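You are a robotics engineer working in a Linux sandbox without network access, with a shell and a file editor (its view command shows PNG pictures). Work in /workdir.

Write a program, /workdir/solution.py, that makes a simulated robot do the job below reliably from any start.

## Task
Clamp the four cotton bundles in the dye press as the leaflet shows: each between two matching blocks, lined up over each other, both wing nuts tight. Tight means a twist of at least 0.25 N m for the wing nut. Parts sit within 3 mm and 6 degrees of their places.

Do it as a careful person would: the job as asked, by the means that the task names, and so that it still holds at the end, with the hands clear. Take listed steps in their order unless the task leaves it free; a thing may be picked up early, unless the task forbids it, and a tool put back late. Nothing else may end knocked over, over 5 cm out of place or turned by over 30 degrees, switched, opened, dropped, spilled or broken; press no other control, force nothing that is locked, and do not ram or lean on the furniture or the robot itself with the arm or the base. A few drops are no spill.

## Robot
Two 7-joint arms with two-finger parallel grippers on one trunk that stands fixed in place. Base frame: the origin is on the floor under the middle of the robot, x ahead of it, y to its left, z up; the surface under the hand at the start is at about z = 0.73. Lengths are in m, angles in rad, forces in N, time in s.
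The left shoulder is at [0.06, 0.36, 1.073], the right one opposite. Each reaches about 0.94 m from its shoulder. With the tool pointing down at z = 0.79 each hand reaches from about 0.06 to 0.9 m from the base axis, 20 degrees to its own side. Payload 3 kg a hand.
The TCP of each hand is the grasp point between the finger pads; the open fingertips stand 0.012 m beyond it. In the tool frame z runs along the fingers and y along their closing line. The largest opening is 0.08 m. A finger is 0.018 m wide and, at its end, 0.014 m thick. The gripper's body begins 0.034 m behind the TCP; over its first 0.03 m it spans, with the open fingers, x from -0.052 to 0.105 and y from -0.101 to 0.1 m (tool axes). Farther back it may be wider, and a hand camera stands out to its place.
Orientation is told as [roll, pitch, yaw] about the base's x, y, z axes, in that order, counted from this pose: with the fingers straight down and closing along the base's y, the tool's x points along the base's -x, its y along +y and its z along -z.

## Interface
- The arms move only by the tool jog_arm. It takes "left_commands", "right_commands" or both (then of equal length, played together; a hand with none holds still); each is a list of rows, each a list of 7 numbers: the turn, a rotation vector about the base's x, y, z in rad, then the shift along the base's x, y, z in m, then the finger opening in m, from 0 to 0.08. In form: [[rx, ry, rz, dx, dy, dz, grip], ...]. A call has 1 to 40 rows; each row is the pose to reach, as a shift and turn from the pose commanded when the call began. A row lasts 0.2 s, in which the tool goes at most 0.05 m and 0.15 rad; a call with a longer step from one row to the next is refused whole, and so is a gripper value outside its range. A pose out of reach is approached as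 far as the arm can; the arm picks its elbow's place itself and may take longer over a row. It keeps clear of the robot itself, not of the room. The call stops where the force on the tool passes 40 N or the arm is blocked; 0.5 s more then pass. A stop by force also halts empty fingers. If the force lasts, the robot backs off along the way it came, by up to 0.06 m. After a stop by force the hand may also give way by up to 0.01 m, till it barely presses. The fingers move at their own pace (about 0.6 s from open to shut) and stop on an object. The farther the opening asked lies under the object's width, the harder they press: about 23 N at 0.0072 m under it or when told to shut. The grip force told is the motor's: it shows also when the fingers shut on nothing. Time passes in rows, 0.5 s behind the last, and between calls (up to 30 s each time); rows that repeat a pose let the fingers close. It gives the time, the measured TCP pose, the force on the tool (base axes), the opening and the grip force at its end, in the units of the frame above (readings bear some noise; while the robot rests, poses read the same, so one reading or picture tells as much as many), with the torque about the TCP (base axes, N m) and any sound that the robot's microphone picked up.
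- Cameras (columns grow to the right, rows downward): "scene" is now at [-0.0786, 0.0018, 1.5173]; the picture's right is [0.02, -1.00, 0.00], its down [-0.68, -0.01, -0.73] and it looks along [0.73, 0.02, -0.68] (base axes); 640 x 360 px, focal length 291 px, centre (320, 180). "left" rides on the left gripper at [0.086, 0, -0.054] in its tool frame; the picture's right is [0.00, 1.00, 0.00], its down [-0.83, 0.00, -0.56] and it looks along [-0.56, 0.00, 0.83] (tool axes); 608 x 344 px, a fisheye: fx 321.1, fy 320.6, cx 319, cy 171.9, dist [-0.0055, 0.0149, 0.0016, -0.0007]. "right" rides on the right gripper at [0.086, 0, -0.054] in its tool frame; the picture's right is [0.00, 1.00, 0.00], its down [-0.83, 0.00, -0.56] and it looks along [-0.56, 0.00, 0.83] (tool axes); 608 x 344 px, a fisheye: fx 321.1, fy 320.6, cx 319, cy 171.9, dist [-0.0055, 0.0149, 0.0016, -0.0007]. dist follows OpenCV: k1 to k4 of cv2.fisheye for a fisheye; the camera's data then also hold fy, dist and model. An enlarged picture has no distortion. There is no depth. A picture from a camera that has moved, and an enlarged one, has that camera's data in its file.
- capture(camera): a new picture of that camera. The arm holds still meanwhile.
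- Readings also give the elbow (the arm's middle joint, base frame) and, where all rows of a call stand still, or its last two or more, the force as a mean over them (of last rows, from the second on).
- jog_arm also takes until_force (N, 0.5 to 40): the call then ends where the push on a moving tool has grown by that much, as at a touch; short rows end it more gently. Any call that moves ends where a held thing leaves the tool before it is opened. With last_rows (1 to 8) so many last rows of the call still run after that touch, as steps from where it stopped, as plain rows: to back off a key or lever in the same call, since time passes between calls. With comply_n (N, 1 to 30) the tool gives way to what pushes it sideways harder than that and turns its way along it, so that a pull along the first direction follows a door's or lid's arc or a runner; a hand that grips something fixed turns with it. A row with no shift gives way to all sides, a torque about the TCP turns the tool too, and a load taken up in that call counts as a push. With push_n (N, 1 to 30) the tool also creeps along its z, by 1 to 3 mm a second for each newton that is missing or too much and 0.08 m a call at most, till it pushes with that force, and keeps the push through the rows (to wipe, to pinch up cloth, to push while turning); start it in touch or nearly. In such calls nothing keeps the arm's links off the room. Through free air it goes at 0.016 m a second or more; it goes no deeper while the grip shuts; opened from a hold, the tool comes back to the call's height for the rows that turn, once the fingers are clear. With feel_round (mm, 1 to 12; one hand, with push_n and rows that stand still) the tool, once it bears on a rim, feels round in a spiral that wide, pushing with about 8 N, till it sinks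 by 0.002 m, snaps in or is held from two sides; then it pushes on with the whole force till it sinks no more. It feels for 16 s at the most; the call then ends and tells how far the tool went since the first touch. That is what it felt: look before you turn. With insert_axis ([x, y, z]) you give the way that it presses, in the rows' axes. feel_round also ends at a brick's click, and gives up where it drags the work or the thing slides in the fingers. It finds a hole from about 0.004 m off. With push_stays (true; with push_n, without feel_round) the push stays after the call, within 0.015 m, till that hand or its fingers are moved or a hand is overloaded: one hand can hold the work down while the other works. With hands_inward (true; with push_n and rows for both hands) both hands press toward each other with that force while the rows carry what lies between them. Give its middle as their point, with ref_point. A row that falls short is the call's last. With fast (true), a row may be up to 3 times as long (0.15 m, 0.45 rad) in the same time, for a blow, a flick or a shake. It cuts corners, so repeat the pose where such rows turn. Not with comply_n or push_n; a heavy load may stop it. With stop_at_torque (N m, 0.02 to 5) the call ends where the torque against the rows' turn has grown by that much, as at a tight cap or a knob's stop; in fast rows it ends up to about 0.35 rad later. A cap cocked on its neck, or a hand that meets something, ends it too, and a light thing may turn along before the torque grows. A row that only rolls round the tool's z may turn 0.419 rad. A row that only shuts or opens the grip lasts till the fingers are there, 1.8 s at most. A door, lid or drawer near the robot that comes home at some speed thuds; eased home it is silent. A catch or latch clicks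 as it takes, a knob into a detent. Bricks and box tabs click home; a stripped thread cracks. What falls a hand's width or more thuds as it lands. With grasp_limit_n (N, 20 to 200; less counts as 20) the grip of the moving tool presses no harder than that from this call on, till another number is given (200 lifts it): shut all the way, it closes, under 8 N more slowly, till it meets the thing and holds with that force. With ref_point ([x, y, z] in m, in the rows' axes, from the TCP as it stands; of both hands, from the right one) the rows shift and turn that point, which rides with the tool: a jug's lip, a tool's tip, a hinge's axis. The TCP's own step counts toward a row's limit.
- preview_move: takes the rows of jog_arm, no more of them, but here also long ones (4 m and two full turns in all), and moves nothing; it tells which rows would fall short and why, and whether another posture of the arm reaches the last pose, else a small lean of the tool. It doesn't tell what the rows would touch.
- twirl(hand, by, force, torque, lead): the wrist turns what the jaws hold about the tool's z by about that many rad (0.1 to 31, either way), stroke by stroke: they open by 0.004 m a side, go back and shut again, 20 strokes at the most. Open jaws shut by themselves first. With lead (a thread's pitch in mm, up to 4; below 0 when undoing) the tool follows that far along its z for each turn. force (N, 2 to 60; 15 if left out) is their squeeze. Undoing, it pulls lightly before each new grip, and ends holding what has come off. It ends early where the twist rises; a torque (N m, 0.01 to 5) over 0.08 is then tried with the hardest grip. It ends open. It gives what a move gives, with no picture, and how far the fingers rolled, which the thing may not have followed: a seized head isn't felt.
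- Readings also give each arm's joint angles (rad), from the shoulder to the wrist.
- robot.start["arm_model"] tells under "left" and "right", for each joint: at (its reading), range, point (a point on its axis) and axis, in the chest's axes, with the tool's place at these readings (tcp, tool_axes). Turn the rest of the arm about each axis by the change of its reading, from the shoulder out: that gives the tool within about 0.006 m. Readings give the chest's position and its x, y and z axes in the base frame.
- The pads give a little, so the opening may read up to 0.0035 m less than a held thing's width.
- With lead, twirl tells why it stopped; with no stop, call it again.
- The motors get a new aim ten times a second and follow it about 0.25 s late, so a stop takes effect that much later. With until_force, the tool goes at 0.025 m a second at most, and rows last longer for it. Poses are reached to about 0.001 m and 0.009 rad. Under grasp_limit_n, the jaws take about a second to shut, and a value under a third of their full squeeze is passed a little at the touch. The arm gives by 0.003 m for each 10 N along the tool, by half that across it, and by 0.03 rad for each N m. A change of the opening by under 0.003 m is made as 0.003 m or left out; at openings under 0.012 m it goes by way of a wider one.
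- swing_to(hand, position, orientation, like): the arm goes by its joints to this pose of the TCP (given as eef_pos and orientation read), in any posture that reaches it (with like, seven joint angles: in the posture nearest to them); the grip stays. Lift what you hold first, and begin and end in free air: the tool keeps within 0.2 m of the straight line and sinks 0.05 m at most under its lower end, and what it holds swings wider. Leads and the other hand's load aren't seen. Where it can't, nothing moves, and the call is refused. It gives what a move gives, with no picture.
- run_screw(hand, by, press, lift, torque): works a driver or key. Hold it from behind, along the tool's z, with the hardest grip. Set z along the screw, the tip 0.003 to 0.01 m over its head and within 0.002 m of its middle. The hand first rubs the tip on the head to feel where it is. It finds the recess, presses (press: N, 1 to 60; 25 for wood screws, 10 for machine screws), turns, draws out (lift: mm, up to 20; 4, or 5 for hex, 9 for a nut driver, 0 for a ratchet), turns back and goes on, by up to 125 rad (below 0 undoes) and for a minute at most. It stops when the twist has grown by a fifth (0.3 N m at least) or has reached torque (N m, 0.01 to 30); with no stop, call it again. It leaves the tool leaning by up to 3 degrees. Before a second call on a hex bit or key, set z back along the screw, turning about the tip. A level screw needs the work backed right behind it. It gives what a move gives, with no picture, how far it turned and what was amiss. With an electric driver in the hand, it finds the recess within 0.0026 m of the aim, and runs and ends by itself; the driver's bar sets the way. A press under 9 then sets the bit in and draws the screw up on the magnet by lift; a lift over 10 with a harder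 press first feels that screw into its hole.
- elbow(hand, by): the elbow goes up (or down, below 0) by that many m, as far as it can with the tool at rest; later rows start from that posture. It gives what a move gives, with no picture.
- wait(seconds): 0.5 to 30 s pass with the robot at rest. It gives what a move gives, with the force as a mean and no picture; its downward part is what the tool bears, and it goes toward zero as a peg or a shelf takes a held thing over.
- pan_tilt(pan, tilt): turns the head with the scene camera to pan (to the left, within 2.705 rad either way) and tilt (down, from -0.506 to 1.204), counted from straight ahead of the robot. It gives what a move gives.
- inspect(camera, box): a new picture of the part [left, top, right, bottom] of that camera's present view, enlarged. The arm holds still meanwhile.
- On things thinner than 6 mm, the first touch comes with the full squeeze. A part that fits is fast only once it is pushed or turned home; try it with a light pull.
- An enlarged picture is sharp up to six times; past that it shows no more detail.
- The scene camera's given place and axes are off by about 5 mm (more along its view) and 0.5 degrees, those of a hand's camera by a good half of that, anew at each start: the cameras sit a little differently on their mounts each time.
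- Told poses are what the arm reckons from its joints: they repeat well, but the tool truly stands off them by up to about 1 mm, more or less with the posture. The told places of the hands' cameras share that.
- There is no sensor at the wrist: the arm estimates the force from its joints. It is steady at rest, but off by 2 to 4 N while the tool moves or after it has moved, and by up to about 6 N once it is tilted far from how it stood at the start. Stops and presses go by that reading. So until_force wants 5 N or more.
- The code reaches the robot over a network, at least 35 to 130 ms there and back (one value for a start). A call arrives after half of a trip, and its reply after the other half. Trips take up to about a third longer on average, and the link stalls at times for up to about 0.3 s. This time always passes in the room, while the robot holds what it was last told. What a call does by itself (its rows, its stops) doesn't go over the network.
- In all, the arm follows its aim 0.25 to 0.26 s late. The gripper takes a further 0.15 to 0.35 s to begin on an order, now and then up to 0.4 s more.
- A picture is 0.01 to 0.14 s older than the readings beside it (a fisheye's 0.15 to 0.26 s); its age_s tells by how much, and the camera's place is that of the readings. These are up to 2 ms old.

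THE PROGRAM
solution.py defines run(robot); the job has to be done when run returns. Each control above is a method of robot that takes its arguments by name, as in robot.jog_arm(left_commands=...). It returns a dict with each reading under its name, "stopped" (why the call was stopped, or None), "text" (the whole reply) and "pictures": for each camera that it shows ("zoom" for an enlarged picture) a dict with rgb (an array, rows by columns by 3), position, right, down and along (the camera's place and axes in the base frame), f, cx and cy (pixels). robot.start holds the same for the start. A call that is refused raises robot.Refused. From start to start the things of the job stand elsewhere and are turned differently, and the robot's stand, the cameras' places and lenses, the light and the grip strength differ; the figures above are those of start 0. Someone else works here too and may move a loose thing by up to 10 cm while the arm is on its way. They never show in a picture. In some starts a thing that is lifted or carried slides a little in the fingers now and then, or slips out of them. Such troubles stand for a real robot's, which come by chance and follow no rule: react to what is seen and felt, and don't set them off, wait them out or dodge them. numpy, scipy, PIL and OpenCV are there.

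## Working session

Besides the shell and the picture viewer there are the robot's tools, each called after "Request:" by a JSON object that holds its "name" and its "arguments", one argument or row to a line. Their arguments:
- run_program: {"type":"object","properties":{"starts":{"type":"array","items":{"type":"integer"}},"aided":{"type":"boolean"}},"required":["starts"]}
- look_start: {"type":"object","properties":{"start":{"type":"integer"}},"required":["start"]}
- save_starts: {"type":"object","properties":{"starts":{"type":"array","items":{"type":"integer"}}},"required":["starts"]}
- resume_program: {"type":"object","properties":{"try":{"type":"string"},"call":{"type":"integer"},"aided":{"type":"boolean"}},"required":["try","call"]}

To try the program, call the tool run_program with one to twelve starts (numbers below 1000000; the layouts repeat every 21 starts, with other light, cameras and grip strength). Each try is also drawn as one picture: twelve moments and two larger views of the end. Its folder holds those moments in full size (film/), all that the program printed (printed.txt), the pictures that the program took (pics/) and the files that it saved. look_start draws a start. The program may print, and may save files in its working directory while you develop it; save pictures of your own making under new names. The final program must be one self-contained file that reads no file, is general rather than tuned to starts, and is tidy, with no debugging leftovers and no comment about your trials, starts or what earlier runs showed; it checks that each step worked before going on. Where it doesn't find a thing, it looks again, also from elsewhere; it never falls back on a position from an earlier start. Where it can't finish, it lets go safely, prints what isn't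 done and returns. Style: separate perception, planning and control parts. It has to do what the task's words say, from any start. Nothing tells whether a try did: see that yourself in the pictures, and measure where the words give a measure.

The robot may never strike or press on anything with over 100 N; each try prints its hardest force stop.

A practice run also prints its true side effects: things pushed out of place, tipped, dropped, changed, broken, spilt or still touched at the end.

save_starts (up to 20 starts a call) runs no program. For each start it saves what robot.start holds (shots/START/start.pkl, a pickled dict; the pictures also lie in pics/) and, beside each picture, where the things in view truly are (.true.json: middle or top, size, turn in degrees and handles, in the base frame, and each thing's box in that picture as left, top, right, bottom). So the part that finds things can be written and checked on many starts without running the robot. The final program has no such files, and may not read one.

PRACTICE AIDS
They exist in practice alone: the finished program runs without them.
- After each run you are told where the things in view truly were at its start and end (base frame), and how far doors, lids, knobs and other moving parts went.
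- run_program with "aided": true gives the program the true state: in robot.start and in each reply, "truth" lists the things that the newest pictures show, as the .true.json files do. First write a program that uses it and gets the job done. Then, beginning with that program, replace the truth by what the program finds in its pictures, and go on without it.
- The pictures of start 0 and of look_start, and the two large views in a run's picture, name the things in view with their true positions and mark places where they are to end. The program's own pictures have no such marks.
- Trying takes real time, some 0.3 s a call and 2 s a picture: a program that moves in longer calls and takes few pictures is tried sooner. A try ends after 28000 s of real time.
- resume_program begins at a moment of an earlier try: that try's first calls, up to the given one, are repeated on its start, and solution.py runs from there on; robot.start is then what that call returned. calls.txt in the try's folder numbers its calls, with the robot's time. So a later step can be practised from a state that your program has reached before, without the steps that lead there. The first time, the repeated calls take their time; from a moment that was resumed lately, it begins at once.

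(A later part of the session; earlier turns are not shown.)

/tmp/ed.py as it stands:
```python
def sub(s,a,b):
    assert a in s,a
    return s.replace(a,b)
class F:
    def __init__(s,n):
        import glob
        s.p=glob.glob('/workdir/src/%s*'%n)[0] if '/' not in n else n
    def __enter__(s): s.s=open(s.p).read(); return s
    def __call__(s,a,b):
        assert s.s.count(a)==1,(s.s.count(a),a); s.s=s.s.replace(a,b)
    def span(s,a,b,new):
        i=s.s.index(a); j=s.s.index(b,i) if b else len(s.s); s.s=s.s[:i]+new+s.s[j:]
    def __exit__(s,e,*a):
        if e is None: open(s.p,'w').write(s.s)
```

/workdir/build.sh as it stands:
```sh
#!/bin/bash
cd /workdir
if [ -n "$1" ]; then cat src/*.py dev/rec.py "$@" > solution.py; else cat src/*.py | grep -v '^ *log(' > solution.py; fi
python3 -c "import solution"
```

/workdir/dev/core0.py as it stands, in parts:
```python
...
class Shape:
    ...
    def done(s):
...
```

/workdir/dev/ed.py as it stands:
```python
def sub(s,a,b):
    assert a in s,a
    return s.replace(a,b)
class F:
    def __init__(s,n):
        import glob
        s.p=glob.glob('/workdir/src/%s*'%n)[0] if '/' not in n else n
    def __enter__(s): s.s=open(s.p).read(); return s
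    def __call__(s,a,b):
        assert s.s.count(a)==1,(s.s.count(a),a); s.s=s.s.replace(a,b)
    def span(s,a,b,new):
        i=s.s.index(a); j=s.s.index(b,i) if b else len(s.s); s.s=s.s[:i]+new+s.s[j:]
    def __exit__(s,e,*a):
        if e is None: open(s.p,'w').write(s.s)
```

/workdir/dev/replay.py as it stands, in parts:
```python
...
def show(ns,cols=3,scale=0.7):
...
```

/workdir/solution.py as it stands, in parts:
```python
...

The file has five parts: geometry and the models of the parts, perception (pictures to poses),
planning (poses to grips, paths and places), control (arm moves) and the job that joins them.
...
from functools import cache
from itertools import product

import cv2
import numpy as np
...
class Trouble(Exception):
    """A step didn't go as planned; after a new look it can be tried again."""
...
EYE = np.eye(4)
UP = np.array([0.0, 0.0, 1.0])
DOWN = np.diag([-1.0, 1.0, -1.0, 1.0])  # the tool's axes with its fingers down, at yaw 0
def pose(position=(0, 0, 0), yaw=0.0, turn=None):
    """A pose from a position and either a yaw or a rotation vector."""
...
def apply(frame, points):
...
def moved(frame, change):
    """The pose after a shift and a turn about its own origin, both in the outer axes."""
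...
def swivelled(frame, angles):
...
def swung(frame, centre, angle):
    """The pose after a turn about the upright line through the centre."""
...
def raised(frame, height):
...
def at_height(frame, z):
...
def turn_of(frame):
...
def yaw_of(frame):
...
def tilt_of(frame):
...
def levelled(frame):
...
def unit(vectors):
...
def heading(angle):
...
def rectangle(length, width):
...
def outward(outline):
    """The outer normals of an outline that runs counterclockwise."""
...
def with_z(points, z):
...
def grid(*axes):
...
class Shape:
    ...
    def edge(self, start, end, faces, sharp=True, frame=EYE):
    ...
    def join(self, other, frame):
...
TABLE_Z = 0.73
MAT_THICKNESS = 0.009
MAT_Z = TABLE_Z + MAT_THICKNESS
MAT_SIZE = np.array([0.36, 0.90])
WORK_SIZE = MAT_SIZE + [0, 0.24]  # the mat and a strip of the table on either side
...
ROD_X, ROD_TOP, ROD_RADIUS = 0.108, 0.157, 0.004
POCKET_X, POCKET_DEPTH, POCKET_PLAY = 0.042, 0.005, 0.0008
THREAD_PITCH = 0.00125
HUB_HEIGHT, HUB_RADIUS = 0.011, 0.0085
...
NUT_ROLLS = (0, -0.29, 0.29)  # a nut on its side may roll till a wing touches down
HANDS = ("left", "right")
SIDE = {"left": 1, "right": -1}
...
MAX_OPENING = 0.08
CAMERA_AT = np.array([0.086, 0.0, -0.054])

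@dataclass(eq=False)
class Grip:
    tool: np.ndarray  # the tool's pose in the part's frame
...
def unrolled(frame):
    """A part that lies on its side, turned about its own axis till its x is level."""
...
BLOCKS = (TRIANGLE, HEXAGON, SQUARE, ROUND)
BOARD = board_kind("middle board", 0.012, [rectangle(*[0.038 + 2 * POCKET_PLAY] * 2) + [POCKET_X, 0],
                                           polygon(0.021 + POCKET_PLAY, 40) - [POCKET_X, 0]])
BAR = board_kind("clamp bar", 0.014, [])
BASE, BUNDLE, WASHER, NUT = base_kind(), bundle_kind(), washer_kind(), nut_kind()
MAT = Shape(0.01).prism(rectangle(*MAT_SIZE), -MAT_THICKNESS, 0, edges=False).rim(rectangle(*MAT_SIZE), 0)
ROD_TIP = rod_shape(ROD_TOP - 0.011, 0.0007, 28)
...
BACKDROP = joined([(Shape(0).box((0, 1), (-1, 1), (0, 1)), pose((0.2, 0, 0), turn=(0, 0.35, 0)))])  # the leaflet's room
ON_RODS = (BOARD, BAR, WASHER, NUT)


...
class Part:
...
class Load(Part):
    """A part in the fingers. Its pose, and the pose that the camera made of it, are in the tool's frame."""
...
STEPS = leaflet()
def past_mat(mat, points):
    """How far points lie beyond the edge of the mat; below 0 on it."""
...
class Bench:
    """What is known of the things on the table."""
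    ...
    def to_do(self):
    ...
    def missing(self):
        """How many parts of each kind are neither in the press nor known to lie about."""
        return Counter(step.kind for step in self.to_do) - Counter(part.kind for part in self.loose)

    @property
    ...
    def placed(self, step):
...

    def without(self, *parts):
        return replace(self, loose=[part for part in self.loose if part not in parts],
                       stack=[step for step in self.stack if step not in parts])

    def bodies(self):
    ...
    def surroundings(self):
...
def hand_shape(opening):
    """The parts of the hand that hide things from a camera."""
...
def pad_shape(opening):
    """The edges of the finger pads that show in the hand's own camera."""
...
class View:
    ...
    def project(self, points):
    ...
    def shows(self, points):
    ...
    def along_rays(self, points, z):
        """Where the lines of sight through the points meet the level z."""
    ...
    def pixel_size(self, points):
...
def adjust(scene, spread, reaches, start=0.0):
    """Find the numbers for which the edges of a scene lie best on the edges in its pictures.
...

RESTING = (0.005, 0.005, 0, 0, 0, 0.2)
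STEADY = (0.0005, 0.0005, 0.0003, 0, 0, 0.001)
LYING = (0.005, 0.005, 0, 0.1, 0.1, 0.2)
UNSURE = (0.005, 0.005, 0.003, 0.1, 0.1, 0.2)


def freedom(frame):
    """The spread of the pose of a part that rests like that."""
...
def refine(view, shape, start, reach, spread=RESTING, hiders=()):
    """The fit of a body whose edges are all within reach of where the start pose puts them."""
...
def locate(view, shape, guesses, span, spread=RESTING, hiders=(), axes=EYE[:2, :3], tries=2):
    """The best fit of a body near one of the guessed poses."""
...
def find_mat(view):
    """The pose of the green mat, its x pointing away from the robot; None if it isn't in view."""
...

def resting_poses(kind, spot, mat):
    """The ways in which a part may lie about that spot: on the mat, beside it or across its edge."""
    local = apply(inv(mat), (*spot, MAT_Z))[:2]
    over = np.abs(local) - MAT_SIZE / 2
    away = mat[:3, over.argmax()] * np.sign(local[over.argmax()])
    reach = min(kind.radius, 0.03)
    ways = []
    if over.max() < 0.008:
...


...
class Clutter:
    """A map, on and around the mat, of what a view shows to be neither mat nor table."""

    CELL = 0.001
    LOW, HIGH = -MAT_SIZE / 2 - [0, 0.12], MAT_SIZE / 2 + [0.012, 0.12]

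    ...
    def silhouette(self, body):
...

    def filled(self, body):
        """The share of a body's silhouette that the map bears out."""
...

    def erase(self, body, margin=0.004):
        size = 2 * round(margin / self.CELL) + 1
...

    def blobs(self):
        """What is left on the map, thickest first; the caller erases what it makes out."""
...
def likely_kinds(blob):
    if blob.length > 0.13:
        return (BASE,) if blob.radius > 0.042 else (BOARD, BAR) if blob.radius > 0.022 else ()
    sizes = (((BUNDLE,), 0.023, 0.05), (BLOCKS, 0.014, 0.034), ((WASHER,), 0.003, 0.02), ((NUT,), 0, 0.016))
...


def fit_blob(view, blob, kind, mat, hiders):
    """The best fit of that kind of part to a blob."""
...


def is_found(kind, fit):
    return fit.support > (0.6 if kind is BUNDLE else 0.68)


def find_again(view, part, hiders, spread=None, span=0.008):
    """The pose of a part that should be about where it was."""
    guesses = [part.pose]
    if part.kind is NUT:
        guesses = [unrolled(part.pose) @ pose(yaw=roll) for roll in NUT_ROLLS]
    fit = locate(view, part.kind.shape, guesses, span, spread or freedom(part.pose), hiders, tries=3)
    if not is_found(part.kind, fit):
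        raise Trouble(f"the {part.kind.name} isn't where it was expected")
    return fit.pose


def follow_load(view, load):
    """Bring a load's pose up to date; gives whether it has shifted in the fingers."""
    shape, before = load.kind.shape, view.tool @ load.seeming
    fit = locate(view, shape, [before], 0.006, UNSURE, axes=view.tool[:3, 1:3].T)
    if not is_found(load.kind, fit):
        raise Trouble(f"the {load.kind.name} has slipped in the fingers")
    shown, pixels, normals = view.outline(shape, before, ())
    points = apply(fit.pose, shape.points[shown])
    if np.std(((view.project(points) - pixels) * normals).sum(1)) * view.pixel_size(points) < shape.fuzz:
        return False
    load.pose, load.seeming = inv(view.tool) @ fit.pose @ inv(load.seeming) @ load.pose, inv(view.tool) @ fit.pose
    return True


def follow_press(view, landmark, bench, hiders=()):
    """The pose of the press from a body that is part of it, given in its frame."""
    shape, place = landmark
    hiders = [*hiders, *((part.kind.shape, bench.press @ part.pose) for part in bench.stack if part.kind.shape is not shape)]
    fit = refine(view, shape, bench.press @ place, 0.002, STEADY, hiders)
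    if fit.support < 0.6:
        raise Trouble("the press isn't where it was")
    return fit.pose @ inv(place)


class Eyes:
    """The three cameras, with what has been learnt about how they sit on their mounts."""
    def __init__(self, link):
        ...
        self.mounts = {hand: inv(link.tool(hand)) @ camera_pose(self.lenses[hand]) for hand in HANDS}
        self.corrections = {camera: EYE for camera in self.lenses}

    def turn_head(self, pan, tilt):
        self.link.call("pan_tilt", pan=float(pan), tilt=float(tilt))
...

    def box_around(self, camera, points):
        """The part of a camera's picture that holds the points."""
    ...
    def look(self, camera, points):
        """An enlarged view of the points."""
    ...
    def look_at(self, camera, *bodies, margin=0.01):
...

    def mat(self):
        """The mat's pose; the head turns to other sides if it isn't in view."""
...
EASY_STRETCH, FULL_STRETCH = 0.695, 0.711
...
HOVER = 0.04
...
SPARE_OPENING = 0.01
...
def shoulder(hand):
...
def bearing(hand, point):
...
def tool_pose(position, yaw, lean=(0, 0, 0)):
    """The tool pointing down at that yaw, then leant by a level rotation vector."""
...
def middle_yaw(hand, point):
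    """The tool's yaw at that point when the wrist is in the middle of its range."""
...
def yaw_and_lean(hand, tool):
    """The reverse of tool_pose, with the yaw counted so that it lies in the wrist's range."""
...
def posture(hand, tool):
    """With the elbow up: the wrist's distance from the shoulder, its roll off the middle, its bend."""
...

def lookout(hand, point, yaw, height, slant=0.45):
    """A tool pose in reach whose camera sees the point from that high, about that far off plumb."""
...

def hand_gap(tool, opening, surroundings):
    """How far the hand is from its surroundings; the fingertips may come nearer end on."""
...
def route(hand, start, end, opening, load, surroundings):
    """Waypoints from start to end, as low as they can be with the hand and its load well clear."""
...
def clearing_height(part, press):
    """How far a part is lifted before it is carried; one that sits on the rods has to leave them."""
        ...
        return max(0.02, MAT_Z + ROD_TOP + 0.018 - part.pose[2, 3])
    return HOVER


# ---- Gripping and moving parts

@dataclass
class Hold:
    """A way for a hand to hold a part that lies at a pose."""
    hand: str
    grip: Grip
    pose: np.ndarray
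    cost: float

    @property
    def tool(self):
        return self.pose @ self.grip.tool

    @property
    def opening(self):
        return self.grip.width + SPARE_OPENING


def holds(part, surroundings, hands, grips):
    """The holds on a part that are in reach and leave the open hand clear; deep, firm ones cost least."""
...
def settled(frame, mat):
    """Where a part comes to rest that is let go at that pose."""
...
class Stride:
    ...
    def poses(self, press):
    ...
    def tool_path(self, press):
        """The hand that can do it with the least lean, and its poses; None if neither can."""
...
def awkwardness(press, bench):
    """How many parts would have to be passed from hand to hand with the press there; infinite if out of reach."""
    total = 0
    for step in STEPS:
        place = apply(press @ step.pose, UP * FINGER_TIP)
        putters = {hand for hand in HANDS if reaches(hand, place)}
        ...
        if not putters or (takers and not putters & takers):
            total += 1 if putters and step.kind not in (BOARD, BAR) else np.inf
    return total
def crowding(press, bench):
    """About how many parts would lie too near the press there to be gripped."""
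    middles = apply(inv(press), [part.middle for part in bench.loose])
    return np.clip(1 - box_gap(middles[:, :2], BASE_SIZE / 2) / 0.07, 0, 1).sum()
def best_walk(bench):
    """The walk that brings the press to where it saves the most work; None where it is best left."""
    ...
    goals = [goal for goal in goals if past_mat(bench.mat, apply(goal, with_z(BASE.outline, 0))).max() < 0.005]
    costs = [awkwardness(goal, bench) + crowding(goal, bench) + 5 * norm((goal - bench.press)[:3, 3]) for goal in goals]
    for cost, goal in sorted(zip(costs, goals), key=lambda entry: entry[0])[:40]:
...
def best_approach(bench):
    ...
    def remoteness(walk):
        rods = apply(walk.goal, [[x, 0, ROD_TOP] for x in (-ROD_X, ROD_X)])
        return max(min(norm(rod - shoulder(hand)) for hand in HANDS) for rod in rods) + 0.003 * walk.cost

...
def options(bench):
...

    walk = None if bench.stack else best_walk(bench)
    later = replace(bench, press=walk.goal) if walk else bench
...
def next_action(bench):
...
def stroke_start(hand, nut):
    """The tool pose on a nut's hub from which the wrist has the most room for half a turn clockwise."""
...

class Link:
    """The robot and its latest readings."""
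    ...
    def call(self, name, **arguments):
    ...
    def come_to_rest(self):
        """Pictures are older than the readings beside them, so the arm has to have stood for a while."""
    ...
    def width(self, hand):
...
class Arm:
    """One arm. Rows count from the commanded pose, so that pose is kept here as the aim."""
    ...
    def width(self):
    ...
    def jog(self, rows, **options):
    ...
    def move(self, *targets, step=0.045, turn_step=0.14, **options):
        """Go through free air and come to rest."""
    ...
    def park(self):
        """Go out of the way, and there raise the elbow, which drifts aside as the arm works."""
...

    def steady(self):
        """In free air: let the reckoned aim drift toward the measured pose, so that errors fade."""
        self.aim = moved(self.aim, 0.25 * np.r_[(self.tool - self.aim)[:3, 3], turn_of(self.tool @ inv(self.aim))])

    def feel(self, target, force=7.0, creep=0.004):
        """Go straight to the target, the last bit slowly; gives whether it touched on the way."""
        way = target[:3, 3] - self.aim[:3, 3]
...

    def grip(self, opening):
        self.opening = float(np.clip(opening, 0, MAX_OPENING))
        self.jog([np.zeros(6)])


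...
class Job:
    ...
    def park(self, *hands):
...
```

```bash
cd /workdir && PYTHONPATH=dev python3 - <<'E'
from ed import F
with F('10') as f:
    f('''ON_RODS = (BOARD, BAR, WASHER, NUT)
''','''PLANKS = (BOARD, BAR)
ON_RODS = (BOARD, BAR, WASHER, NUT)
''')
    f('''        return Counter(step.kind for step in self.to_do) - Counter(part.kind for part in self.loose)
''','''        if self.press is None:
            return Counter([BASE])
        return Counter(step.kind for step in self.to_do) - Counter(part.kind for part in self.loose)
''')
    f('''    def without(self, *parts):''','''    def add(self, part):
        if part.kind is BASE:
            self.press = part.pose
        elif all(norm(part.middle - other.middle) > 0.015 for other in self.loose + list(map(self.placed, self.stack))):
            self.loose.append(part)

    def without(self, *parts):''')
with F('30') as f:
    f('    for step in STEPS:\n        place = apply(press','    for step in bench.to_do:\n        place = apply(press')
    f('step.kind not in (BOARD, BAR)','step.kind not in PLANKS')
    f('costs = [awkwardness(goal, bench) + crowding(goal, bench) + 5 * norm((goal - bench.press)[:3, 3]) for goal in goals]',
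      'costs = [10 * awkwardness(goal, bench) + crowding(goal, bench) + 5 * norm((goal - bench.press)[:3, 3])\n             for goal in goals]')
    f('walk = None if bench.stack else best_walk(bench)','walk = best_walk(bench)')
    f('''    middles = apply(inv(press), [part.middle for part in bench.loose])''','''    middles = apply(inv(press), np.reshape([part.middle for part in bench.loose], (-1, 3)))''')
    f.span('def lookout','def hand_gap','''def lookout(hand, point, turn, height=0.32, slant=0.45):
    """A tool pose in reach whose camera sees the point from that high, turned that far off the arm's line."""
    tool = tool_pose((0, 0, 0), bearing(hand, point) - SIDE[hand] * turn)
    tool[:3, 3] = point - apply(tool, CAMERA_AT + height * np.array([-np.tan(slant), 0, 1]))
    while posture(hand, tool)[0] > EASY_STRETCH:
        tool[:2, 3] -= 0.01 * heading(bearing(hand, tool[:3, 3]))
    return tool


def nearer_hand(point):
    return min(HANDS, key=lambda hand: norm(point - shoulder(hand)))


''')
    f('''        return max(min(norm(rod - shoulder(hand)) for hand in HANDS) for rod in rods) + 0.003 * walk.cost''',
      '''        return max(norm(rod - shoulder(nearer_hand(rod))) for rod in rods) + 0.003 * walk.cost''')
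    f('''    return HOVER


''','''    return HOVER


def viewing_height(kind):
    """How far over its grip the hand's camera sees the whole of a part."""
    return max(HOVER, 0.7 * kind.radius)


def entry_height(step):
    """How far over its place a part meets the rods' tips or the rim of its pocket."""
    return ROD_TOP - step.pose[2, 3] if step.kind in ON_RODS else POCKET_DEPTH


def landmark_of(step):
    """The body, in the frame of the press, that a small part has to fit on or into; None if it only lies."""
    if step.kind in (WASHER, NUT):
        return ROD_TIP, pose((step.pose[0, 3], 0, 0))
    holders = [Part(BASE, EYE)] + [other for other in STEPS if other.kind is BOARD]
    return next((holder.body for holder in holders if holder.pose[2, 3] < step.pose[2, 3]
                 < holder.pose[2, 3] + holder.kind.height), None)


''')
with F('20') as f:
    f.span('def resting_poses','@dataclass\nclass Blob','''def resting_poses(kind, spot, bench):
    """The heights and tilts that a part may have about a spot: on the table, on a ledge or across its edge."""
    reach = min(kind.radius, 0.03)
    if past_mat(bench.mat, spot) > reach - 0.012:
        yield pose(UP * TABLE_Z)
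    ledges = [(apply(bench.mat, with_z(rectangle(*MAT_SIZE), 0))[:, :2], TABLE_Z, MAT_THICKNESS)]
    if bench.press is not None:
        ledges += [(part.footprint, MAT_Z, part.kind.height) for part in [bench.base, *bench.loose] if part.kind is not NUT]
    for outline, floor, height in ledges:
        overs = ((spot[:2] - outline) * outward(outline)).sum(1)
        hinge = np.cross(UP, with_z(outward(outline)[overs.argmax()], 0))
        if overs.max() < 0.008:
            yield pose(UP * (floor + height))
        for past in (0.15 * reach, 0.6 * reach) if -0.014 < overs.max() < reach + 0.006 else ():
            tilt = np.arcsin(min(0.8, height / (reach + past)))
            yield pose(UP * (floor + reach * np.sin(tilt)), turn=tilt * hinge)


def attitudes(kind, axis=0.0):
    """The ways in which a part may lie on a level, each at all its yaws; a long part lies along the axis."""
    if kind.radius > 0.1:
        return [swivelled(EYE, axis + np.add.outer((0, np.pi)[:3 - kind.folds], np.arange(-2, 3) * 0.02).ravel())]
    ways = [swivelled(EYE, [0] if kind.shape.is_round else np.arange(0, 2 * np.pi / kind.folds - 0.01, np.pi / 18))]
    if kind.lying is not None:
        ways += [[pose(yaw=yaw) @ kind.lying @ pose(yaw=roll) for yaw in np.arange(30) * np.pi / 15]
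                 for roll in (NUT_ROLLS if kind is NUT else [0])]
    return ways


''')
    f('''    LOW, HIGH = -MAT_SIZE / 2 - [0, 0.12], MAT_SIZE / 2 + [0.012, 0.12]''','''    LOW, HIGH = -WORK_SIZE / 2, WORK_SIZE / 2 + [0.012, 0]''')
    f.span('    def filled','    def erase','''    def bears_out(self, part, unseen=False):
        """Whether the map is filled where the part would show; the given answer if it wouldn't show."""
        inside = (self.silhouette(part.body) > 0) & self.judged
        return self.whole[inside].mean() > (0.15 if part.kind in (WASHER, NUT) else 0.7) if inside.any() else unseen

''')
    f('''return (BASE,) if blob.radius > 0.042 else (BOARD, BAR) if''','''return (BASE,) if blob.radius > 0.042 else PLANKS if''')
    f.span('def fit_blob','class Eyes','''def is_found(kind, fit):
    return fit.support > (0.6 if kind is BUNDLE else 0.68)


def fit_blob(view, blob, kind, bench):
    """The best fit of that kind of part to a blob; odd ways of lying have to fit better."""
    fits, hiders = [], bench.bodies()[:1]
    for rest in resting_poses(kind, view.along_rays(blob.middle, MAT_Z + kind.height / 2), bench):
        rest[:2, 3] = view.along_rays(blob.middle, rest[2, 3] + kind.height / 2)[:2]
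        oddness = 0.08 * (tilt_of(rest) > 0 or rest[2, 3] > MAT_Z + 0.001)
        for turns in attitudes(kind, blob.axis):
            fit = locate(view, kind.shape, [rest @ turn for turn in turns], 0.014, freedom(rest @ turns[0]), hiders)
            fits.append(replace(fit, met=fit.met - oddness * fit.shown))
        if max(fit.support for fit in fits) > 0.9:
            break
    return max(fits, key=lambda fit: fit.support)


def find_stray(view, kind, bench):
    """A part of that kind that has fallen on the press, or None."""
    fits = []
    for ledge in [bench.base] + [bench.placed(step) for step in bench.stack if step in bench.tops or step.kind in PLANKS]:
        far = ledge.kind.outline.max(0) // 0.03
        spots = with_z(0.03 * grid(*[np.arange(-count, count + 1) for count in far]), ledge.kind.height)
        for turns in attitudes(kind)[:2]:
            guesses = [ledge.pose @ pose(spot) @ turn for spot in spots for turn in turns]
            fits.append(locate(view, kind.shape, guesses, 0.018, ASKEW, [bench.press_body], tries=4))
    best = max(fits, key=lambda fit: fit.evidence)
    log("stray", best, best.pose)
    return Part(kind, best.pose) if best.support > 0.8 else None


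def find_again(view, part, hiders=(), span=0.012, spreads=None, yaws=(0,)):
    """The pose of a part that should be about where it was."""
    guesses = swivelled(part.pose, yaws)
    if part.kind is NUT:
        guesses = [unrolled(guess) @ pose(yaw=roll) for guess in guesses for roll in NUT_ROLLS]
    for spread in spreads or (freedom(part.pose), UNSURE):
        fit = locate(view, part.kind.shape, guesses, span, spread, hiders, tries=3)
        log("seen", fit, part.pose)
        if is_found(part.kind, fit):
            return fit.pose
    raise Trouble(f"the {part.kind.name} isn't where it was expected")


def follow_load(view, load):
    """Bring a load's pose up to date; gives whether it has shifted in the fingers."""
    shape, before = load.kind.shape, view.tool @ load.seeming
    fit = locate(view, shape, [before], 0.006, UNSURE, axes=view.tool[:3, 1:3].T)
    log("held", fit, before)
    if not is_found(load.kind, fit):
        raise Trouble(f"the {load.kind.name} has slipped in the fingers")
    shown, pixels, normals = view.outline(shape, before, ())
    points = apply(fit.pose, shape.points[shown])
    if np.std(((view.project(points) - pixels) * normals).sum(1)) * view.pixel_size(points) < 0.00045:
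        return False
    load.pose, load.seeming = inv(view.tool) @ fit.pose @ inv(load.seeming) @ load.pose, inv(view.tool) @ fit.pose
    log("SLID")
    return True


def follow_press(view, bench, landmark=(BASE.shape, EYE), hiders=()):
    """The pose of the press, which shouldn't have moved, from a body that is given in its frame."""
    shape, place = landmark
    hiders = [*hiders, *(bench.placed(step).body for step in bench.stack if step.kind.shape is not shape)]
    fit = refine(view, shape, bench.press @ place, 0.002, STEADY, hiders)
    log("press", fit, bench.press @ place)
    if fit.support < 0.6:
        raise Trouble("the press isn't where it was")
    return fit.pose @ inv(place)


def find_press(view, bench):
    """The pose of the press with all that is in it, where it may have been moved."""
    shape, before = bench.press_body
    for tiles, turns in ((0, 3), (2, 12)):
        shifts = with_z(0.05 * grid(*[np.arange(-tiles, tiles + 1)] * 2), 0)
        guesses = [pose(shift) @ frame for frame in swivelled(at_height(before, MAT_Z), np.arange(-turns, turns + 1) * 0.04)
                   for shift in shifts]
        fit = locate(view, shape, guesses, 0.025, tries=3)
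        log("whole press", fit, before)
        if fit.support > 0.6:
            return fit.pose
    raise Trouble("the press can't be made out")


def find_nut(view, seat, hiders=()):
    """The pose of the nut on the rod over that seat; None if there is none."""
    guesses = swivelled(raised(seat, 0.005), np.arange(24) * np.pi / 24)
    fit = locate(view, NUT.shape, guesses, 0.008, ON_THREAD, hiders, np.array([UP, 0.2 * view.pose[:3, 0]]), tries=4)
    log("nut", fit, seat)
    return fit.pose if is_found(NUT, fit) else None


def check_tops(view, bench, slack=0.0):
    """Take the uppermost parts off the stack that the view shows to be gone or out of place."""
    for step in bench.tops:
        part, hiders = bench.placed(step), [bench.without(step).press_body]
        if step.kind is NUT or len(view.outline(*part.body, hiders)[0]) < 0.25 * len(step.kind.shape.points):
            continue
        fit = refine(view, *part.body, 0.002, ASKEW, hiders)
        if fit.support < 0.8:
            farther = locate(view, step.kind.shape, swivelled(part.pose, np.arange(-3, 4) * 0.1), 0.012, ASKEW, hiders)
            fit = farther if farther.support > fit.support + 0.1 else fit
        miss = inv(part.pose) @ fit.pose
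        log("top", fit, part.pose)
        if is_found(step.kind, fit) and (norm(miss[:3, 3]) > 0.0022 + slack or norm(turn_of(miss)) > 0.07 + 20 * slack):
            bench.stack.remove(step)
            bench.loose.append(Part(step.kind, levelled(fit.pose) if tilt_of(fit.pose) < 0.04 else fit.pose))
        elif fit.support < 0.35:
            bench.stack.remove(step)


''')
    f('''UNSURE = (0.005, 0.005, 0.003, 0.1, 0.1, 0.2)
''','''ASKEW = (0.005, 0.005, 0.0001, 0.01, 0.01, 0.2)
UNSURE = (0.005, 0.005, 0.003, 0.1, 0.1, 0.2)
ON_THREAD = (0.0002, 0.0002, 0.005, 0.02, 0.02, 0.2)
UNCALIBRATED = (0.01, 0.01, 0.005, 0.01, 0.01, 0.05)
''')
    f('''RESTING = (''','''# How far a pose may be off its guess: along x, y and z, then about them.
RESTING = (''')
    f('''        self.corrections = {camera: EYE for camera in self.lenses}
''','''        self.corrections = {camera: EYE for camera in self.lenses}
        self.are_calibrated = False
''')
    f.span('    def mat(self):',None,'''    def look_at_load(self, arm, *bodies):
        return self.look_at(arm.hand, (arm.load.kind.shape, arm.aim @ arm.load.pose), *bodies)

    def sight(self, camera, shape, guess):
        view = self.look_at(camera, (shape, guess))
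        return Sight(camera, view, shape, locate(view, shape, swivelled(guess, np.arange(-2, 3) * 0.01), 0.03, UNCALIBRATED))

    def sight_pads(self, hand):
        pads = pad_shape(self.link.width(hand))
        view = self.look(hand, apply(self.link.tool(hand), pads.points))
        view.hiders = []
        guesses = [pose(depth * unit(view.tool[:3, 3] - view.eye)) @ view.tool for depth in np.arange(-4, 5) * 0.0015]
        return Sight(hand, view, pads, locate(view, pads, guesses, 0.008, (0.004,) * 6, axes=view.pose[:3, :2].T))

    def sight_mat(self):
        """The head turns to other sides if the mat isn't in view."""
        for head in (None, (0, 0.75), (0.5, 0.75), (-0.5, 0.75), (0, 1.1), (0, 0.4)):
            if head:
                self.link.call("pan_tilt", pan=head[0], tilt=head[1])
            self.lenses["scene"] = self.link.call("capture", camera="scene")["pictures"]["scene"]
            rough = find_mat(self.view("scene", self.lenses["scene"]))
            sight = rough is not None and self.sight("scene", MAT, rough)
            if sight and sight.fit.support > 0.6:
                return sight
        raise Trouble("the mat with the parts isn't in view")

    def survey(self, camera, bench):
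        """Forget the loose parts that a camera shows to be gone, and add the missing ones that it shows."""
        clutter = Clutter(self.look(camera, apply(bench.mat, with_z(rectangle(*WORK_SIZE + [0.04, 0]), 0))), bench.mat)
        bench.loose = [part for part in bench.loose if clutter.bears_out(part, unseen=True)]
        for body in bench.bodies():
            clutter.erase(body)
        views = []
        for blob in clutter.blobs():
            kinds = [kind for kind in likely_kinds(blob) if kind in bench.missing]
            if not kinds:
                continue
            half = (0.15, 0.07) if blob.length > 0.13 else (0.05, 0.05)
            around = apply(pose(blob.middle, blob.axis), with_z(2 * rectangle(*half), 0))
            view = next((view for view in views if view.shows(around).all()), None) or self.look(camera, around)
            views.append(view)
            fits = {kind: fit_blob(view, blob, kind, bench) for kind in kinds}
            found = [Part(kind, fit.pose) for kind, fit in fits.items() if is_found(kind, fit)]
            part = max(filter(clutter.bears_out, found), default=None,
                       key=lambda part: fits[part.kind].evidence * part.kind.shape.step)
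            if part:
                log(camera + " " + part.kind.name, fits[part.kind], EYE)
                clutter.erase(part.body)
                bench.add(part)

    def calibrate(self, sights):
        """Learn how the cameras sit and how far the arms are off; gives the poses of the mat and the press."""
        places = {sight.shape: sight.place for sight in sights if sight.shape in (MAT, BASE.shape)}
        spreads = {"scene": (0.007,) * 3 + (0.009,) * 3, **dict.fromkeys(places, (0.02, 0.02, 0, 0, 0, 0.1))}
        for hand in HANDS:
            spreads[hand], spreads[hand + " arm"] = (0.003,) * 3 + (0.005,) * 3, (0.0008,) * 3 + (0,) * 3
        spreads.update({sight.view: (0.0003,) * 3 + (0.001,) * 3 for sight in sights if sight.shape in places})
        spread = np.concatenate(list(spreads.values()))

        def scene(numbers):
            changes, listed = dict(zip(spreads, numbers.reshape(-1, 6))), []
            for camera, view, shape, _ in sights:
                true = view.tool
                if shape in places:
                    true = moved(places[shape], changes[shape] + changes[view] - changes.get(camera + " arm", 0))
                listed.append((view, shape, view.pose @ inv(view.pose @ moved(EYE, changes[camera])) @ true, ()))
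            return listed

        def mismatch(numbers):
            pixels = [view.project(apply(seeming, shape.points[::9])) - view.project(apply(sight.fit.pose, shape.points[::9]))
                      for (view, shape, seeming, _), sight in zip(scene(numbers * spread), sights)]
            return np.r_[np.concatenate(pixels).ravel() / 2, numbers]

        start = least_squares(mismatch, np.zeros(len(spread)), max_nfev=8).x * spread
        numbers, fits = adjust(scene, spread, (0.001, 0.0008, 0.0006), start)
        log("calibration", np.array([fit.support * 100 for fit in fits]))
        if min(fit.support for fit in fits) < 0.55:
            raise Trouble("the cameras don't agree on where the press is")
        changes = dict(zip(spreads, numbers.reshape(-1, 6)))
        for camera in self.corrections:
            self.corrections[camera] = self.corrections[camera] @ moved(EYE, changes[camera])
        for hand in HANDS:
            self.link.offsets[hand] += changes[hand + " arm"][:3]
        self.are_calibrated = True
        return [moved(places[shape], changes[shape]) for shape in (MAT, BASE.shape)]


''')
    f.span('    def turn_head','    def box_around','')
    f('''class Eyes:''','''class Sight(NamedTuple):
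    """A body as a camera shows it that isn't calibrated yet."""
    camera: str
    view: View
    shape: Shape
    fit: Fit

    @property
    def place(self):
        """Its pose if it stands on the mat's level."""
        return pose(self.view.along_rays(self.fit.pose[:3, 3], MAT_Z), yaw_of(self.fit.pose))


class Eyes:''')
with F('00') as f:
    f('from itertools import product\n','from itertools import product\nfrom typing import NamedTuple\n')
with F('40') as f:
    f.span('    def steady','    def feel','''    def steady(self):
        """In free air: bring the reckoned aim to the measured pose, or toward it if noise may be the cause."""
        miss = np.r_[(self.tool - self.aim)[:3, 3], turn_of(self.tool @ inv(self.aim))]
        self.aim = moved(self.aim, miss * (1 if norm(miss[:3]) > 0.001 else 0.25))

''')
    f('''    def grip(self, opening):
        self.opening = float(np.clip(opening, 0, MAX_OPENING))
        self.jog([np.zeros(6)])
''','''    def turn(self, angle, centre=None, push=0.0):
        """Turn about the upright line through the centre, or fast about the tool's own, pushing down meanwhile."""
        count = int(np.ceil(abs(angle) / (0.4 if centre is None and not push else 0.14)))
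        start, centre = self.aim, self.aim[:3, 3] if centre is None else centre
        rows = [np.r_[0, 0, share, (swung(start, centre, share) - start)[:3, 3]]
                for share in np.r_[np.linspace(0, angle, count + 1)[1:], angle, angle]]
        stopped = self.jog(rows, **({"push_n": push} if push else {}))
        self.aim = self.tool if stopped else swung(start, centre, angle)
        if stopped:
            raise Trouble(stopped)
        if push:
            rest = at_height(self.aim, self.tool[2, 3])
            self.aim = raised(rest, -push / STIFFNESS)
            self.move(rest)

    def grip(self, opening):
        self.opening = float(np.clip(opening, 0, MAX_OPENING))
        self.jog([np.zeros(6)])

    def seize(self, width, name):
        self.grip(0)
        log("width", self.width - width)
        if not max(0.003, width - 0.006) < self.width < width + 0.002:
            raise Trouble(f"the {name} isn't between the fingers")

    def release(self, opening, rise):
        self.grip(opening)
        self.load = None
        self.move(raised(self.aim, rise), step=0.02)
''')
    f('''class Link:''','''STIFFNESS = 1700  # of the arm along the tool, N/m


class Link:''')
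E
cat > src/50_job.py <<'E'
# ======================================================================================
# The job
# ======================================================================================

NUDGES = [(0, 0, 0), (0, 0, 0), (0.0012, 0, 0), (-0.0012, 0, 0), (0, 0.0012, 0), (0, -0.0012, 0)]
THREAD_PUSH = 8.0
TIGHT = 0.40  # as read, N m: well over the twist asked, under what would turn the press on the mat
MOST_SETBACKS, MOST_ACTIONS = 8, 30  # for one step of the leaflet


class Worker:
    """The robot at the bench: it moves its hands about and keeps track of where things are."""

    def __init__(self, robot):
        self.link = Link(robot)
        self.eyes = Eyes(self.link)
        self.arms = {hand: Arm(self.link, hand) for hand in HANDS}
        self.bench = Bench()

    def travel(self, hand, tool, opening=None):
        """Bring a hand to the pose over whatever is in the way, with the other one parked."""
        arm = self.arms[hand]
        for other in self.arms.values():
            if other is not arm or (arm.elbow_is_aside and not arm.load):
                other.park()
        arm.opening = arm.opening if opening is None else opening
        arm.move(*route(hand, arm.aim, tool, max(arm.width, arm.opening), arm.load, self.bench.surroundings()))
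        arm.steady()
        return arm

    def clear_hands(self):
        """Put back what is held, let go and park both arms."""
        self.link.come_to_rest()
        for arm in self.arms.values():
            if arm.load and arm.width > 0.003:
                with suppress(Trouble):
                    self.travel(arm.hand, raised(arm.load.taken_at, HOVER))
                    arm.feel(raised(arm.load.taken_at, 0.001))
            arm.load = None
            if arm.opening == 0 and arm.width > 0.003:
                arm.grip(arm.width + SPARE_OPENING + 0.003)
        for arm in self.arms.values():
            arm.park()

    def take_stock(self):
        self.clear_hands()
        if self.eyes.are_calibrated:
            self.review_press()
        else:
            self.get_bearings()
        self.seek_missing()

    def get_bearings(self):
        """Find the mat and the press, and calibrate all cameras on them."""
        sights = [self.eyes.sight_mat()]
        self.bench = Bench(sights[0].place)
        self.seek_missing()
        press = self.bench.press
        if press is None:
            raise Trouble("the press isn't in view")
        for hand in HANDS:
            for turn in (1.2, -0.4):
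                self.travel(hand, lookout(hand, press[:3, 3], turn), MAX_OPENING)
                sights.append(self.eyes.sight(hand, BASE.shape, press))
            sights.append(self.eyes.sight_pads(hand))
        self.clear_hands()
        self.bench = Bench(*self.eyes.calibrate(sights + [self.eyes.sight("scene", BASE.shape, press)]))

    def review_press(self):
        """Measure anew where the press stands and whether its uppermost parts are in place."""
        bench = self.bench
        hand = min(HANDS, key=lambda hand: norm((self.arms[hand].aim - bench.press)[:3, 3]))
        self.travel(hand, lookout(hand, bench.press[:3, 3], -0.4, height=0.38), MAX_OPENING)
        bench.press = find_press(self.eyes.look_at(hand, bench.press_body, margin=0.08), bench)
        view = self.eyes.look_at(hand, bench.press_body)
        bench.press = follow_press(view, bench)
        check_tops(view, bench, slack=0.0005)

    def seek_missing(self):
        """Survey the bench with the scene camera, then with the hands' cameras while something is missing."""
        bench = self.bench
        self.clear_hands()
        self.eyes.survey("scene", bench)
        for turn, hand, aside in product((0, 1.4, 2.6), HANDS[::-1], (0.06, 0.33)):
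            if not bench.missing:
                return
            log("missing", [kind.name for kind in bench.missing])
            self.travel(hand, lookout(hand, apply(bench.mat, (0.04 * (turn - 1.4), aside * SIDE[hand], 0)), turn), MAX_OPENING)
            self.eyes.survey(hand, bench)
            if bench.missing and bench.press is not None and turn and aside < 0.1:
                view = self.eyes.look_at(hand, bench.press_body)
                for stray in filter(None, (find_stray(view, kind, bench) for kind in bench.missing)):
                    bench.add(stray)


class Mover(Worker):
    """Picks parts up and moves them, and the press, about the bench."""

    def take(self, transfer):
        hold, kind, bench = transfer.take, transfer.part.kind, self.bench
        lift = clearing_height(transfer.part, bench.press)
        arm = self.travel(hold.hand, raised(hold.tool, max(lift, viewing_height(kind))), hold.opening)
        bench.loose.remove(transfer.part)
        part = Part(kind, hold.pose)
        part.pose = find_again(self.eyes.look_at(arm.hand, part.body), part, bench.bodies())
        tool = unrolled(part.pose) @ hold.grip.tool
        arm.move(tool @ pose((0, 0, -kind.height - 0.003)))
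        arm.feel(tool, creep=0)
        if norm((arm.tool - tool)[:3, 3]) > 0.003:
            raise Trouble(f"the fingers met something beside the {kind.name}")
        arm.seize(hold.grip.width, kind.name)
        view = self.eyes.look_at(arm.hand, part.body)
        part.pose = find_again(view, part, bench.bodies()[:1], 0.003)
        seeming = find_again(view, part, bench.bodies()[:1], 0.001, [UNSURE])
        arm.load = Load(kind, inv(view.tool) @ part.pose, inv(view.tool) @ seeming, tool)
        arm.move(raised(arm.aim, lift), step=0.02)
        return arm

    def relocate(self, transfer):
        put, kind = transfer.put, transfer.part.kind
        arm = self.take(transfer)
        self.travel(arm.hand, raised(put.tool, HOVER))
        follow_load(self.eyes.look_at_load(arm), arm.load)
        sag = Part(kind, put.pose).bottom - Part(kind, put.tool @ arm.load.pose).bottom
        arm.move(raised(put.tool, sag + 0.02))
        arm.feel(raised(put.tool, sag))
        arm.release(put.opening, viewing_height(kind))
        part = Part(kind, settled(put.pose, self.bench.mat))
        view = self.eyes.look_at(arm.hand, part.body, margin=0.025)
        part.pose = find_again(view, part, self.bench.bodies(), 0.02, yaws=(0, -0.45, 0.45) if kind is NUT else (0,))
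        self.bench.loose.append(part)

    def drag(self, drag):
        part, others = drag.part, self.bench.without(drag.part).bodies()
        arm = self.travel(drag.hand, raised(drag.tool, viewing_height(part.kind)), 0)
        self.bench.loose.remove(part)
        seen = find_again(self.eyes.look_at(arm.hand, part.body), part, others)
        if norm((seen - part.pose)[:3, 3]) < 0.004:
            arm.move(raised(drag.tool, 0.005))
            arm.move(raised(drag.tool, -0.003), step=0.003)
            log("pressing", arm.force, (arm.tool - arm.aim)[:3, 3] * 1000)
            arm.move(pose(drag.way) @ arm.aim, step=0.008)
            log("dragged", arm.force, (arm.tool - arm.aim)[:3, 3] * 1000)
            arm.move(raised(arm.aim, viewing_height(part.kind)))
            part = Part(part.kind, settled(pose(drag.way) @ seen, self.bench.mat))
            view = self.eyes.look_at(arm.hand, part.body, margin=0.025)
            seen = find_again(view, part, others, 0.02, yaws=np.arange(-6, 7) * 0.04)
        self.bench.loose.append(Part(part.kind, seen))

    def walk(self, walk):
        for stride in walk.strides:
            plan = stride.tool_path(self.bench.press)
            if plan is None:
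                break
            hand, path = plan
            arm = self.travel(hand, raised(path[0], 0.06), 0.04)
            arm.move(path[0], step=0.02)
            arm.seize(2 * ROD_RADIUS, "rod")
            arm.move(raised(path[0], 0.01), step=0.004)
            log("lifted", arm.force, (arm.tool - arm.aim)[:3, 3] * 1000)
            arm.move(*[raised(frame, 0.01) for frame in path], step=0.01, turn_step=0.05)
            log("swung", arm.force, (arm.tool - arm.aim)[:3, 3] * 1000)
            arm.move(path[-1], step=0.004)
            arm.release(0.04, 0.06)
            self.bench.press = stride.poses(self.bench.press)[-1]
            self.review_press()
        self.seek_missing()


class Fitter(Mover):
    """Fits the parts into the press."""

    def mount(self, transfer, slack):
        step, bench, hand = transfer.step, self.bench, transfer.take.hand
        place = inv(bench.press) @ transfer.put.pose
        if step.kind in PLANKS:  # once it is held, it hides the press from the hand's camera
            self.travel(hand, raised(transfer.put.tool, entry_height(step) + 0.06), MAX_OPENING)
            bench.press = follow_press(self.eyes.look_at(hand, bench.press_body), bench)
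        arm = self.take(transfer)
        insert = self.start_nut if step.kind is NUT else self.lower
        if not any(insert(arm, step, self.line_up(arm, step, place) @ pose(nudge) @ place) for nudge in NUDGES):
            raise Trouble(f"the {step.kind.name} doesn't go into its place")
        arm.release(transfer.put.opening, viewing_height(step.kind))
        bench.stack.append(step)
        if step.kind is NUT:
            self.see_nut(arm, step)
            return
        view = self.eyes.look_at(hand, *(bench.placed(top).body for top in bench.tops), margin=0.02)
        check_tops(view, bench, slack)
        if step not in bench.stack and step.kind in bench.missing:
            raise Trouble(f"the {step.kind.name} didn't stay in its place")

    def line_up(self, arm, step, place):
        """Bring the load over its place in the press; gives the pose of the press as it shows from there."""
        bench, load = self.bench, arm.load
        lift = clearing_height(bench.placed(step), bench.press)
        self.travel(arm.hand, load.tool_for(bench.press @ place, lift))
        view = self.eyes.look_at_load(arm, bench.press_body)
        follow_load(view, load)
        held = Part(load.kind, view.tool @ load.pose)
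        if step.kind in PLANKS:  # only the scene camera shows well where its holes are along the press
            view, hand = self.eyes.look_at("scene", bench.press_body, held.body), (hand_shape(arm.width), arm.aim)
            seen = inv(follow_press(view, bench, hiders=[held.body, hand])) @ find_again(view, held, [hand], 0.005)
            return bench.press @ pose(((inv(bench.press) @ held.pose - seen)[0, 3], 0, 0))
        bench.press = follow_press(view, bench, hiders=[held.body])
        if landmark_of(step) is None:
            return bench.press
        arm.move(load.tool_for(bench.press @ place, min(lift, entry_height(step) + 0.012)))
        view = self.eyes.look_at_load(arm, (load.kind.shape, raised(bench.press @ place, entry_height(step) - 0.01)))
        follow_load(view, load)
        return follow_press(view, bench, landmark_of(step), [(load.kind.shape, view.tool @ load.pose)])

    def height_over(self, arm, goal):
        return (arm.tool @ arm.load.pose - goal)[2, 3]

    def lower(self, arm, step, goal):
        """Lower the load to the goal; gives whether it got there."""
        load = arm.load
        arm.move(load.tool_for(goal, entry_height(step) + 0.003))
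        if step.kind in PLANKS:  # a rod's tip would tilt it in the fingers before any force is felt
            touched = arm.feel(load.tool_for(goal, entry_height(step) - 0.008), creep=0.011)
            if follow_load(self.eyes.look_at_load(arm), load) or touched:
                return False
        touched = arm.feel(load.tool_for(goal, -0.0008), creep=0.009)
        log("lowered", touched, self.height_over(arm, goal), arm.force)
        if self.height_over(arm, goal) > 0.002:
            follow_load(self.eyes.look_at_load(arm), load)
        return self.height_over(arm, goal) < 0.0025

    def start_nut(self, arm, step, seat):
        """Set the held nut on its rod and turn it under a push; gives whether it went on."""
        tip = raised(seat, entry_height(step))
        axis = tip[:3, 3]
        arm.move(arm.load.tool_for(tip, 0.004))
        arm.move(swung(arm.aim, axis, middle_yaw(arm.hand, axis) + 2.6 - yaw_and_lean(arm.hand, arm.aim)[0]))
        arm.feel(raised(arm.aim, -0.012), force=5, creep=0.012)
        log("nut set", self.height_over(arm, tip), arm.force)
        for _ in range(2):
            arm.turn(-2.6, axis, THREAD_PUSH)
        log("nut turned", self.height_over(arm, tip), arm.force, arm.torque)
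        if self.height_over(arm, tip) > -0.0035:
            follow_load(self.eyes.look_at_load(arm), arm.load)
        if self.height_over(arm, tip) < -0.0035:
            return True
        for _ in range(2):
            arm.turn(2.6, axis)
        return False

    def see_nut(self, arm, step):
        """The pose of the nut of that step; one that has come off is missing from then on."""
        seat = self.bench.placed(step)
        nut = find_nut(self.eyes.look_at(arm.hand, seat.body, margin=0.015), seat.pose)
        if nut is None:
            self.bench.stack.remove(step)
            raise Trouble("the wing nut isn't on its rod")
        return levelled(nut)

    def visit_nut(self, step):
        """Bring the open fingers around a nut; gives the arm and the nut's pose."""
        bench = self.bench
        axis = bench.placed(step).pose[:3, 3]
        hand = nearer_hand(axis)
        arm = self.travel(hand, tool_pose(axis + UP * 0.06, bearing(hand, axis)), 0.05)
        bench.press = follow_press(self.eyes.look_at(hand, bench.press_body), bench)
        nut = self.see_nut(arm, step)
        arm.move(raised(stroke_start(hand, nut), 0.03))
        return arm, nut

    def stroke(self, arm, nut, angles, push=0.0):
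        """Grip the nut's hub and turn it clockwise by the angles in turn, till it is tight; then let go.

        Gives its new pose and the last twist.
        """
        start = stroke_start(arm.hand, nut)
        arm.move(pose((start - arm.aim)[:3, 3]) @ arm.aim)
        back = yaw_and_lean(arm.hand, start)[0] - yaw_and_lean(arm.hand, arm.aim)[0]
        for share in ((), (1,), (0.5, 0.5))[int(np.ceil(abs(back) / 3.15 - 0.001))]:
            arm.turn(share * back)
        arm.seize(2 * HUB_RADIUS, NUT.name)
        for angle in angles:
            arm.turn(-angle, push=push)
            nut = moved(nut, (0, 0, -THREAD_PITCH * angle / (2 * np.pi), 0, 0, -angle))
            log("twist", "%.2f %.2f" % (angle, arm.torque), (arm.tool - arm.aim)[:3, 3] * 1000)
            if arm.torque > TIGHT:
                break
        nut, twist = moved(nut, np.r_[0.4 * (arm.tool - arm.aim)[:2, 3], 0, 0, 0, 0]), arm.torque
        arm.grip(0.05)
        arm.steady()
        return nut, twist

    def run_down(self, step):
        """Spin a nut down to just over its washer, pushing it on while it doesn't follow the thread."""
        arm, nut = self.visit_nut(step)
        push = 0.0
        for _ in range(8):
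            count = int((nut[2, 3] - self.bench.placed(step).pose[2, 3] - 0.0012) / (THREAD_PITCH / 2))
            before, twist = nut[2, 3], 0
            for _ in range(min(4, count)):
                if twist < TIGHT / 2:
                    nut, twist = self.stroke(arm, nut, [np.pi], push)
            if count < 1 or twist >= TIGHT / 2:
                arm.move(raised(arm.aim, HOVER))
                return
            seen = self.see_nut(arm, step)
            nut = pose((*nut[:2, 3], seen[2, 3]), yaw_of(seen))
            push = THREAD_PUSH * (count > 2 and before - nut[2, 3] < 0.0008)
        raise Trouble("the wing nut doesn't run down its thread")

    def twist_home(self, step):
        """Turn a nut in small steps by half a turn at most; gives whether it is tight then."""
        arm, nut = self.visit_nut(step)

        def small_steps():
            turned = 0
            while turned < 2.9:
                angle = 0.3 if turned and arm.torque < TIGHT / 2 else 0.12
                turned += angle
                yield angle

        twist = self.stroke(arm, nut, small_steps())[1]
        arm.move(raised(arm.aim, HOVER))
        return twist > TIGHT

    def tighten(self):
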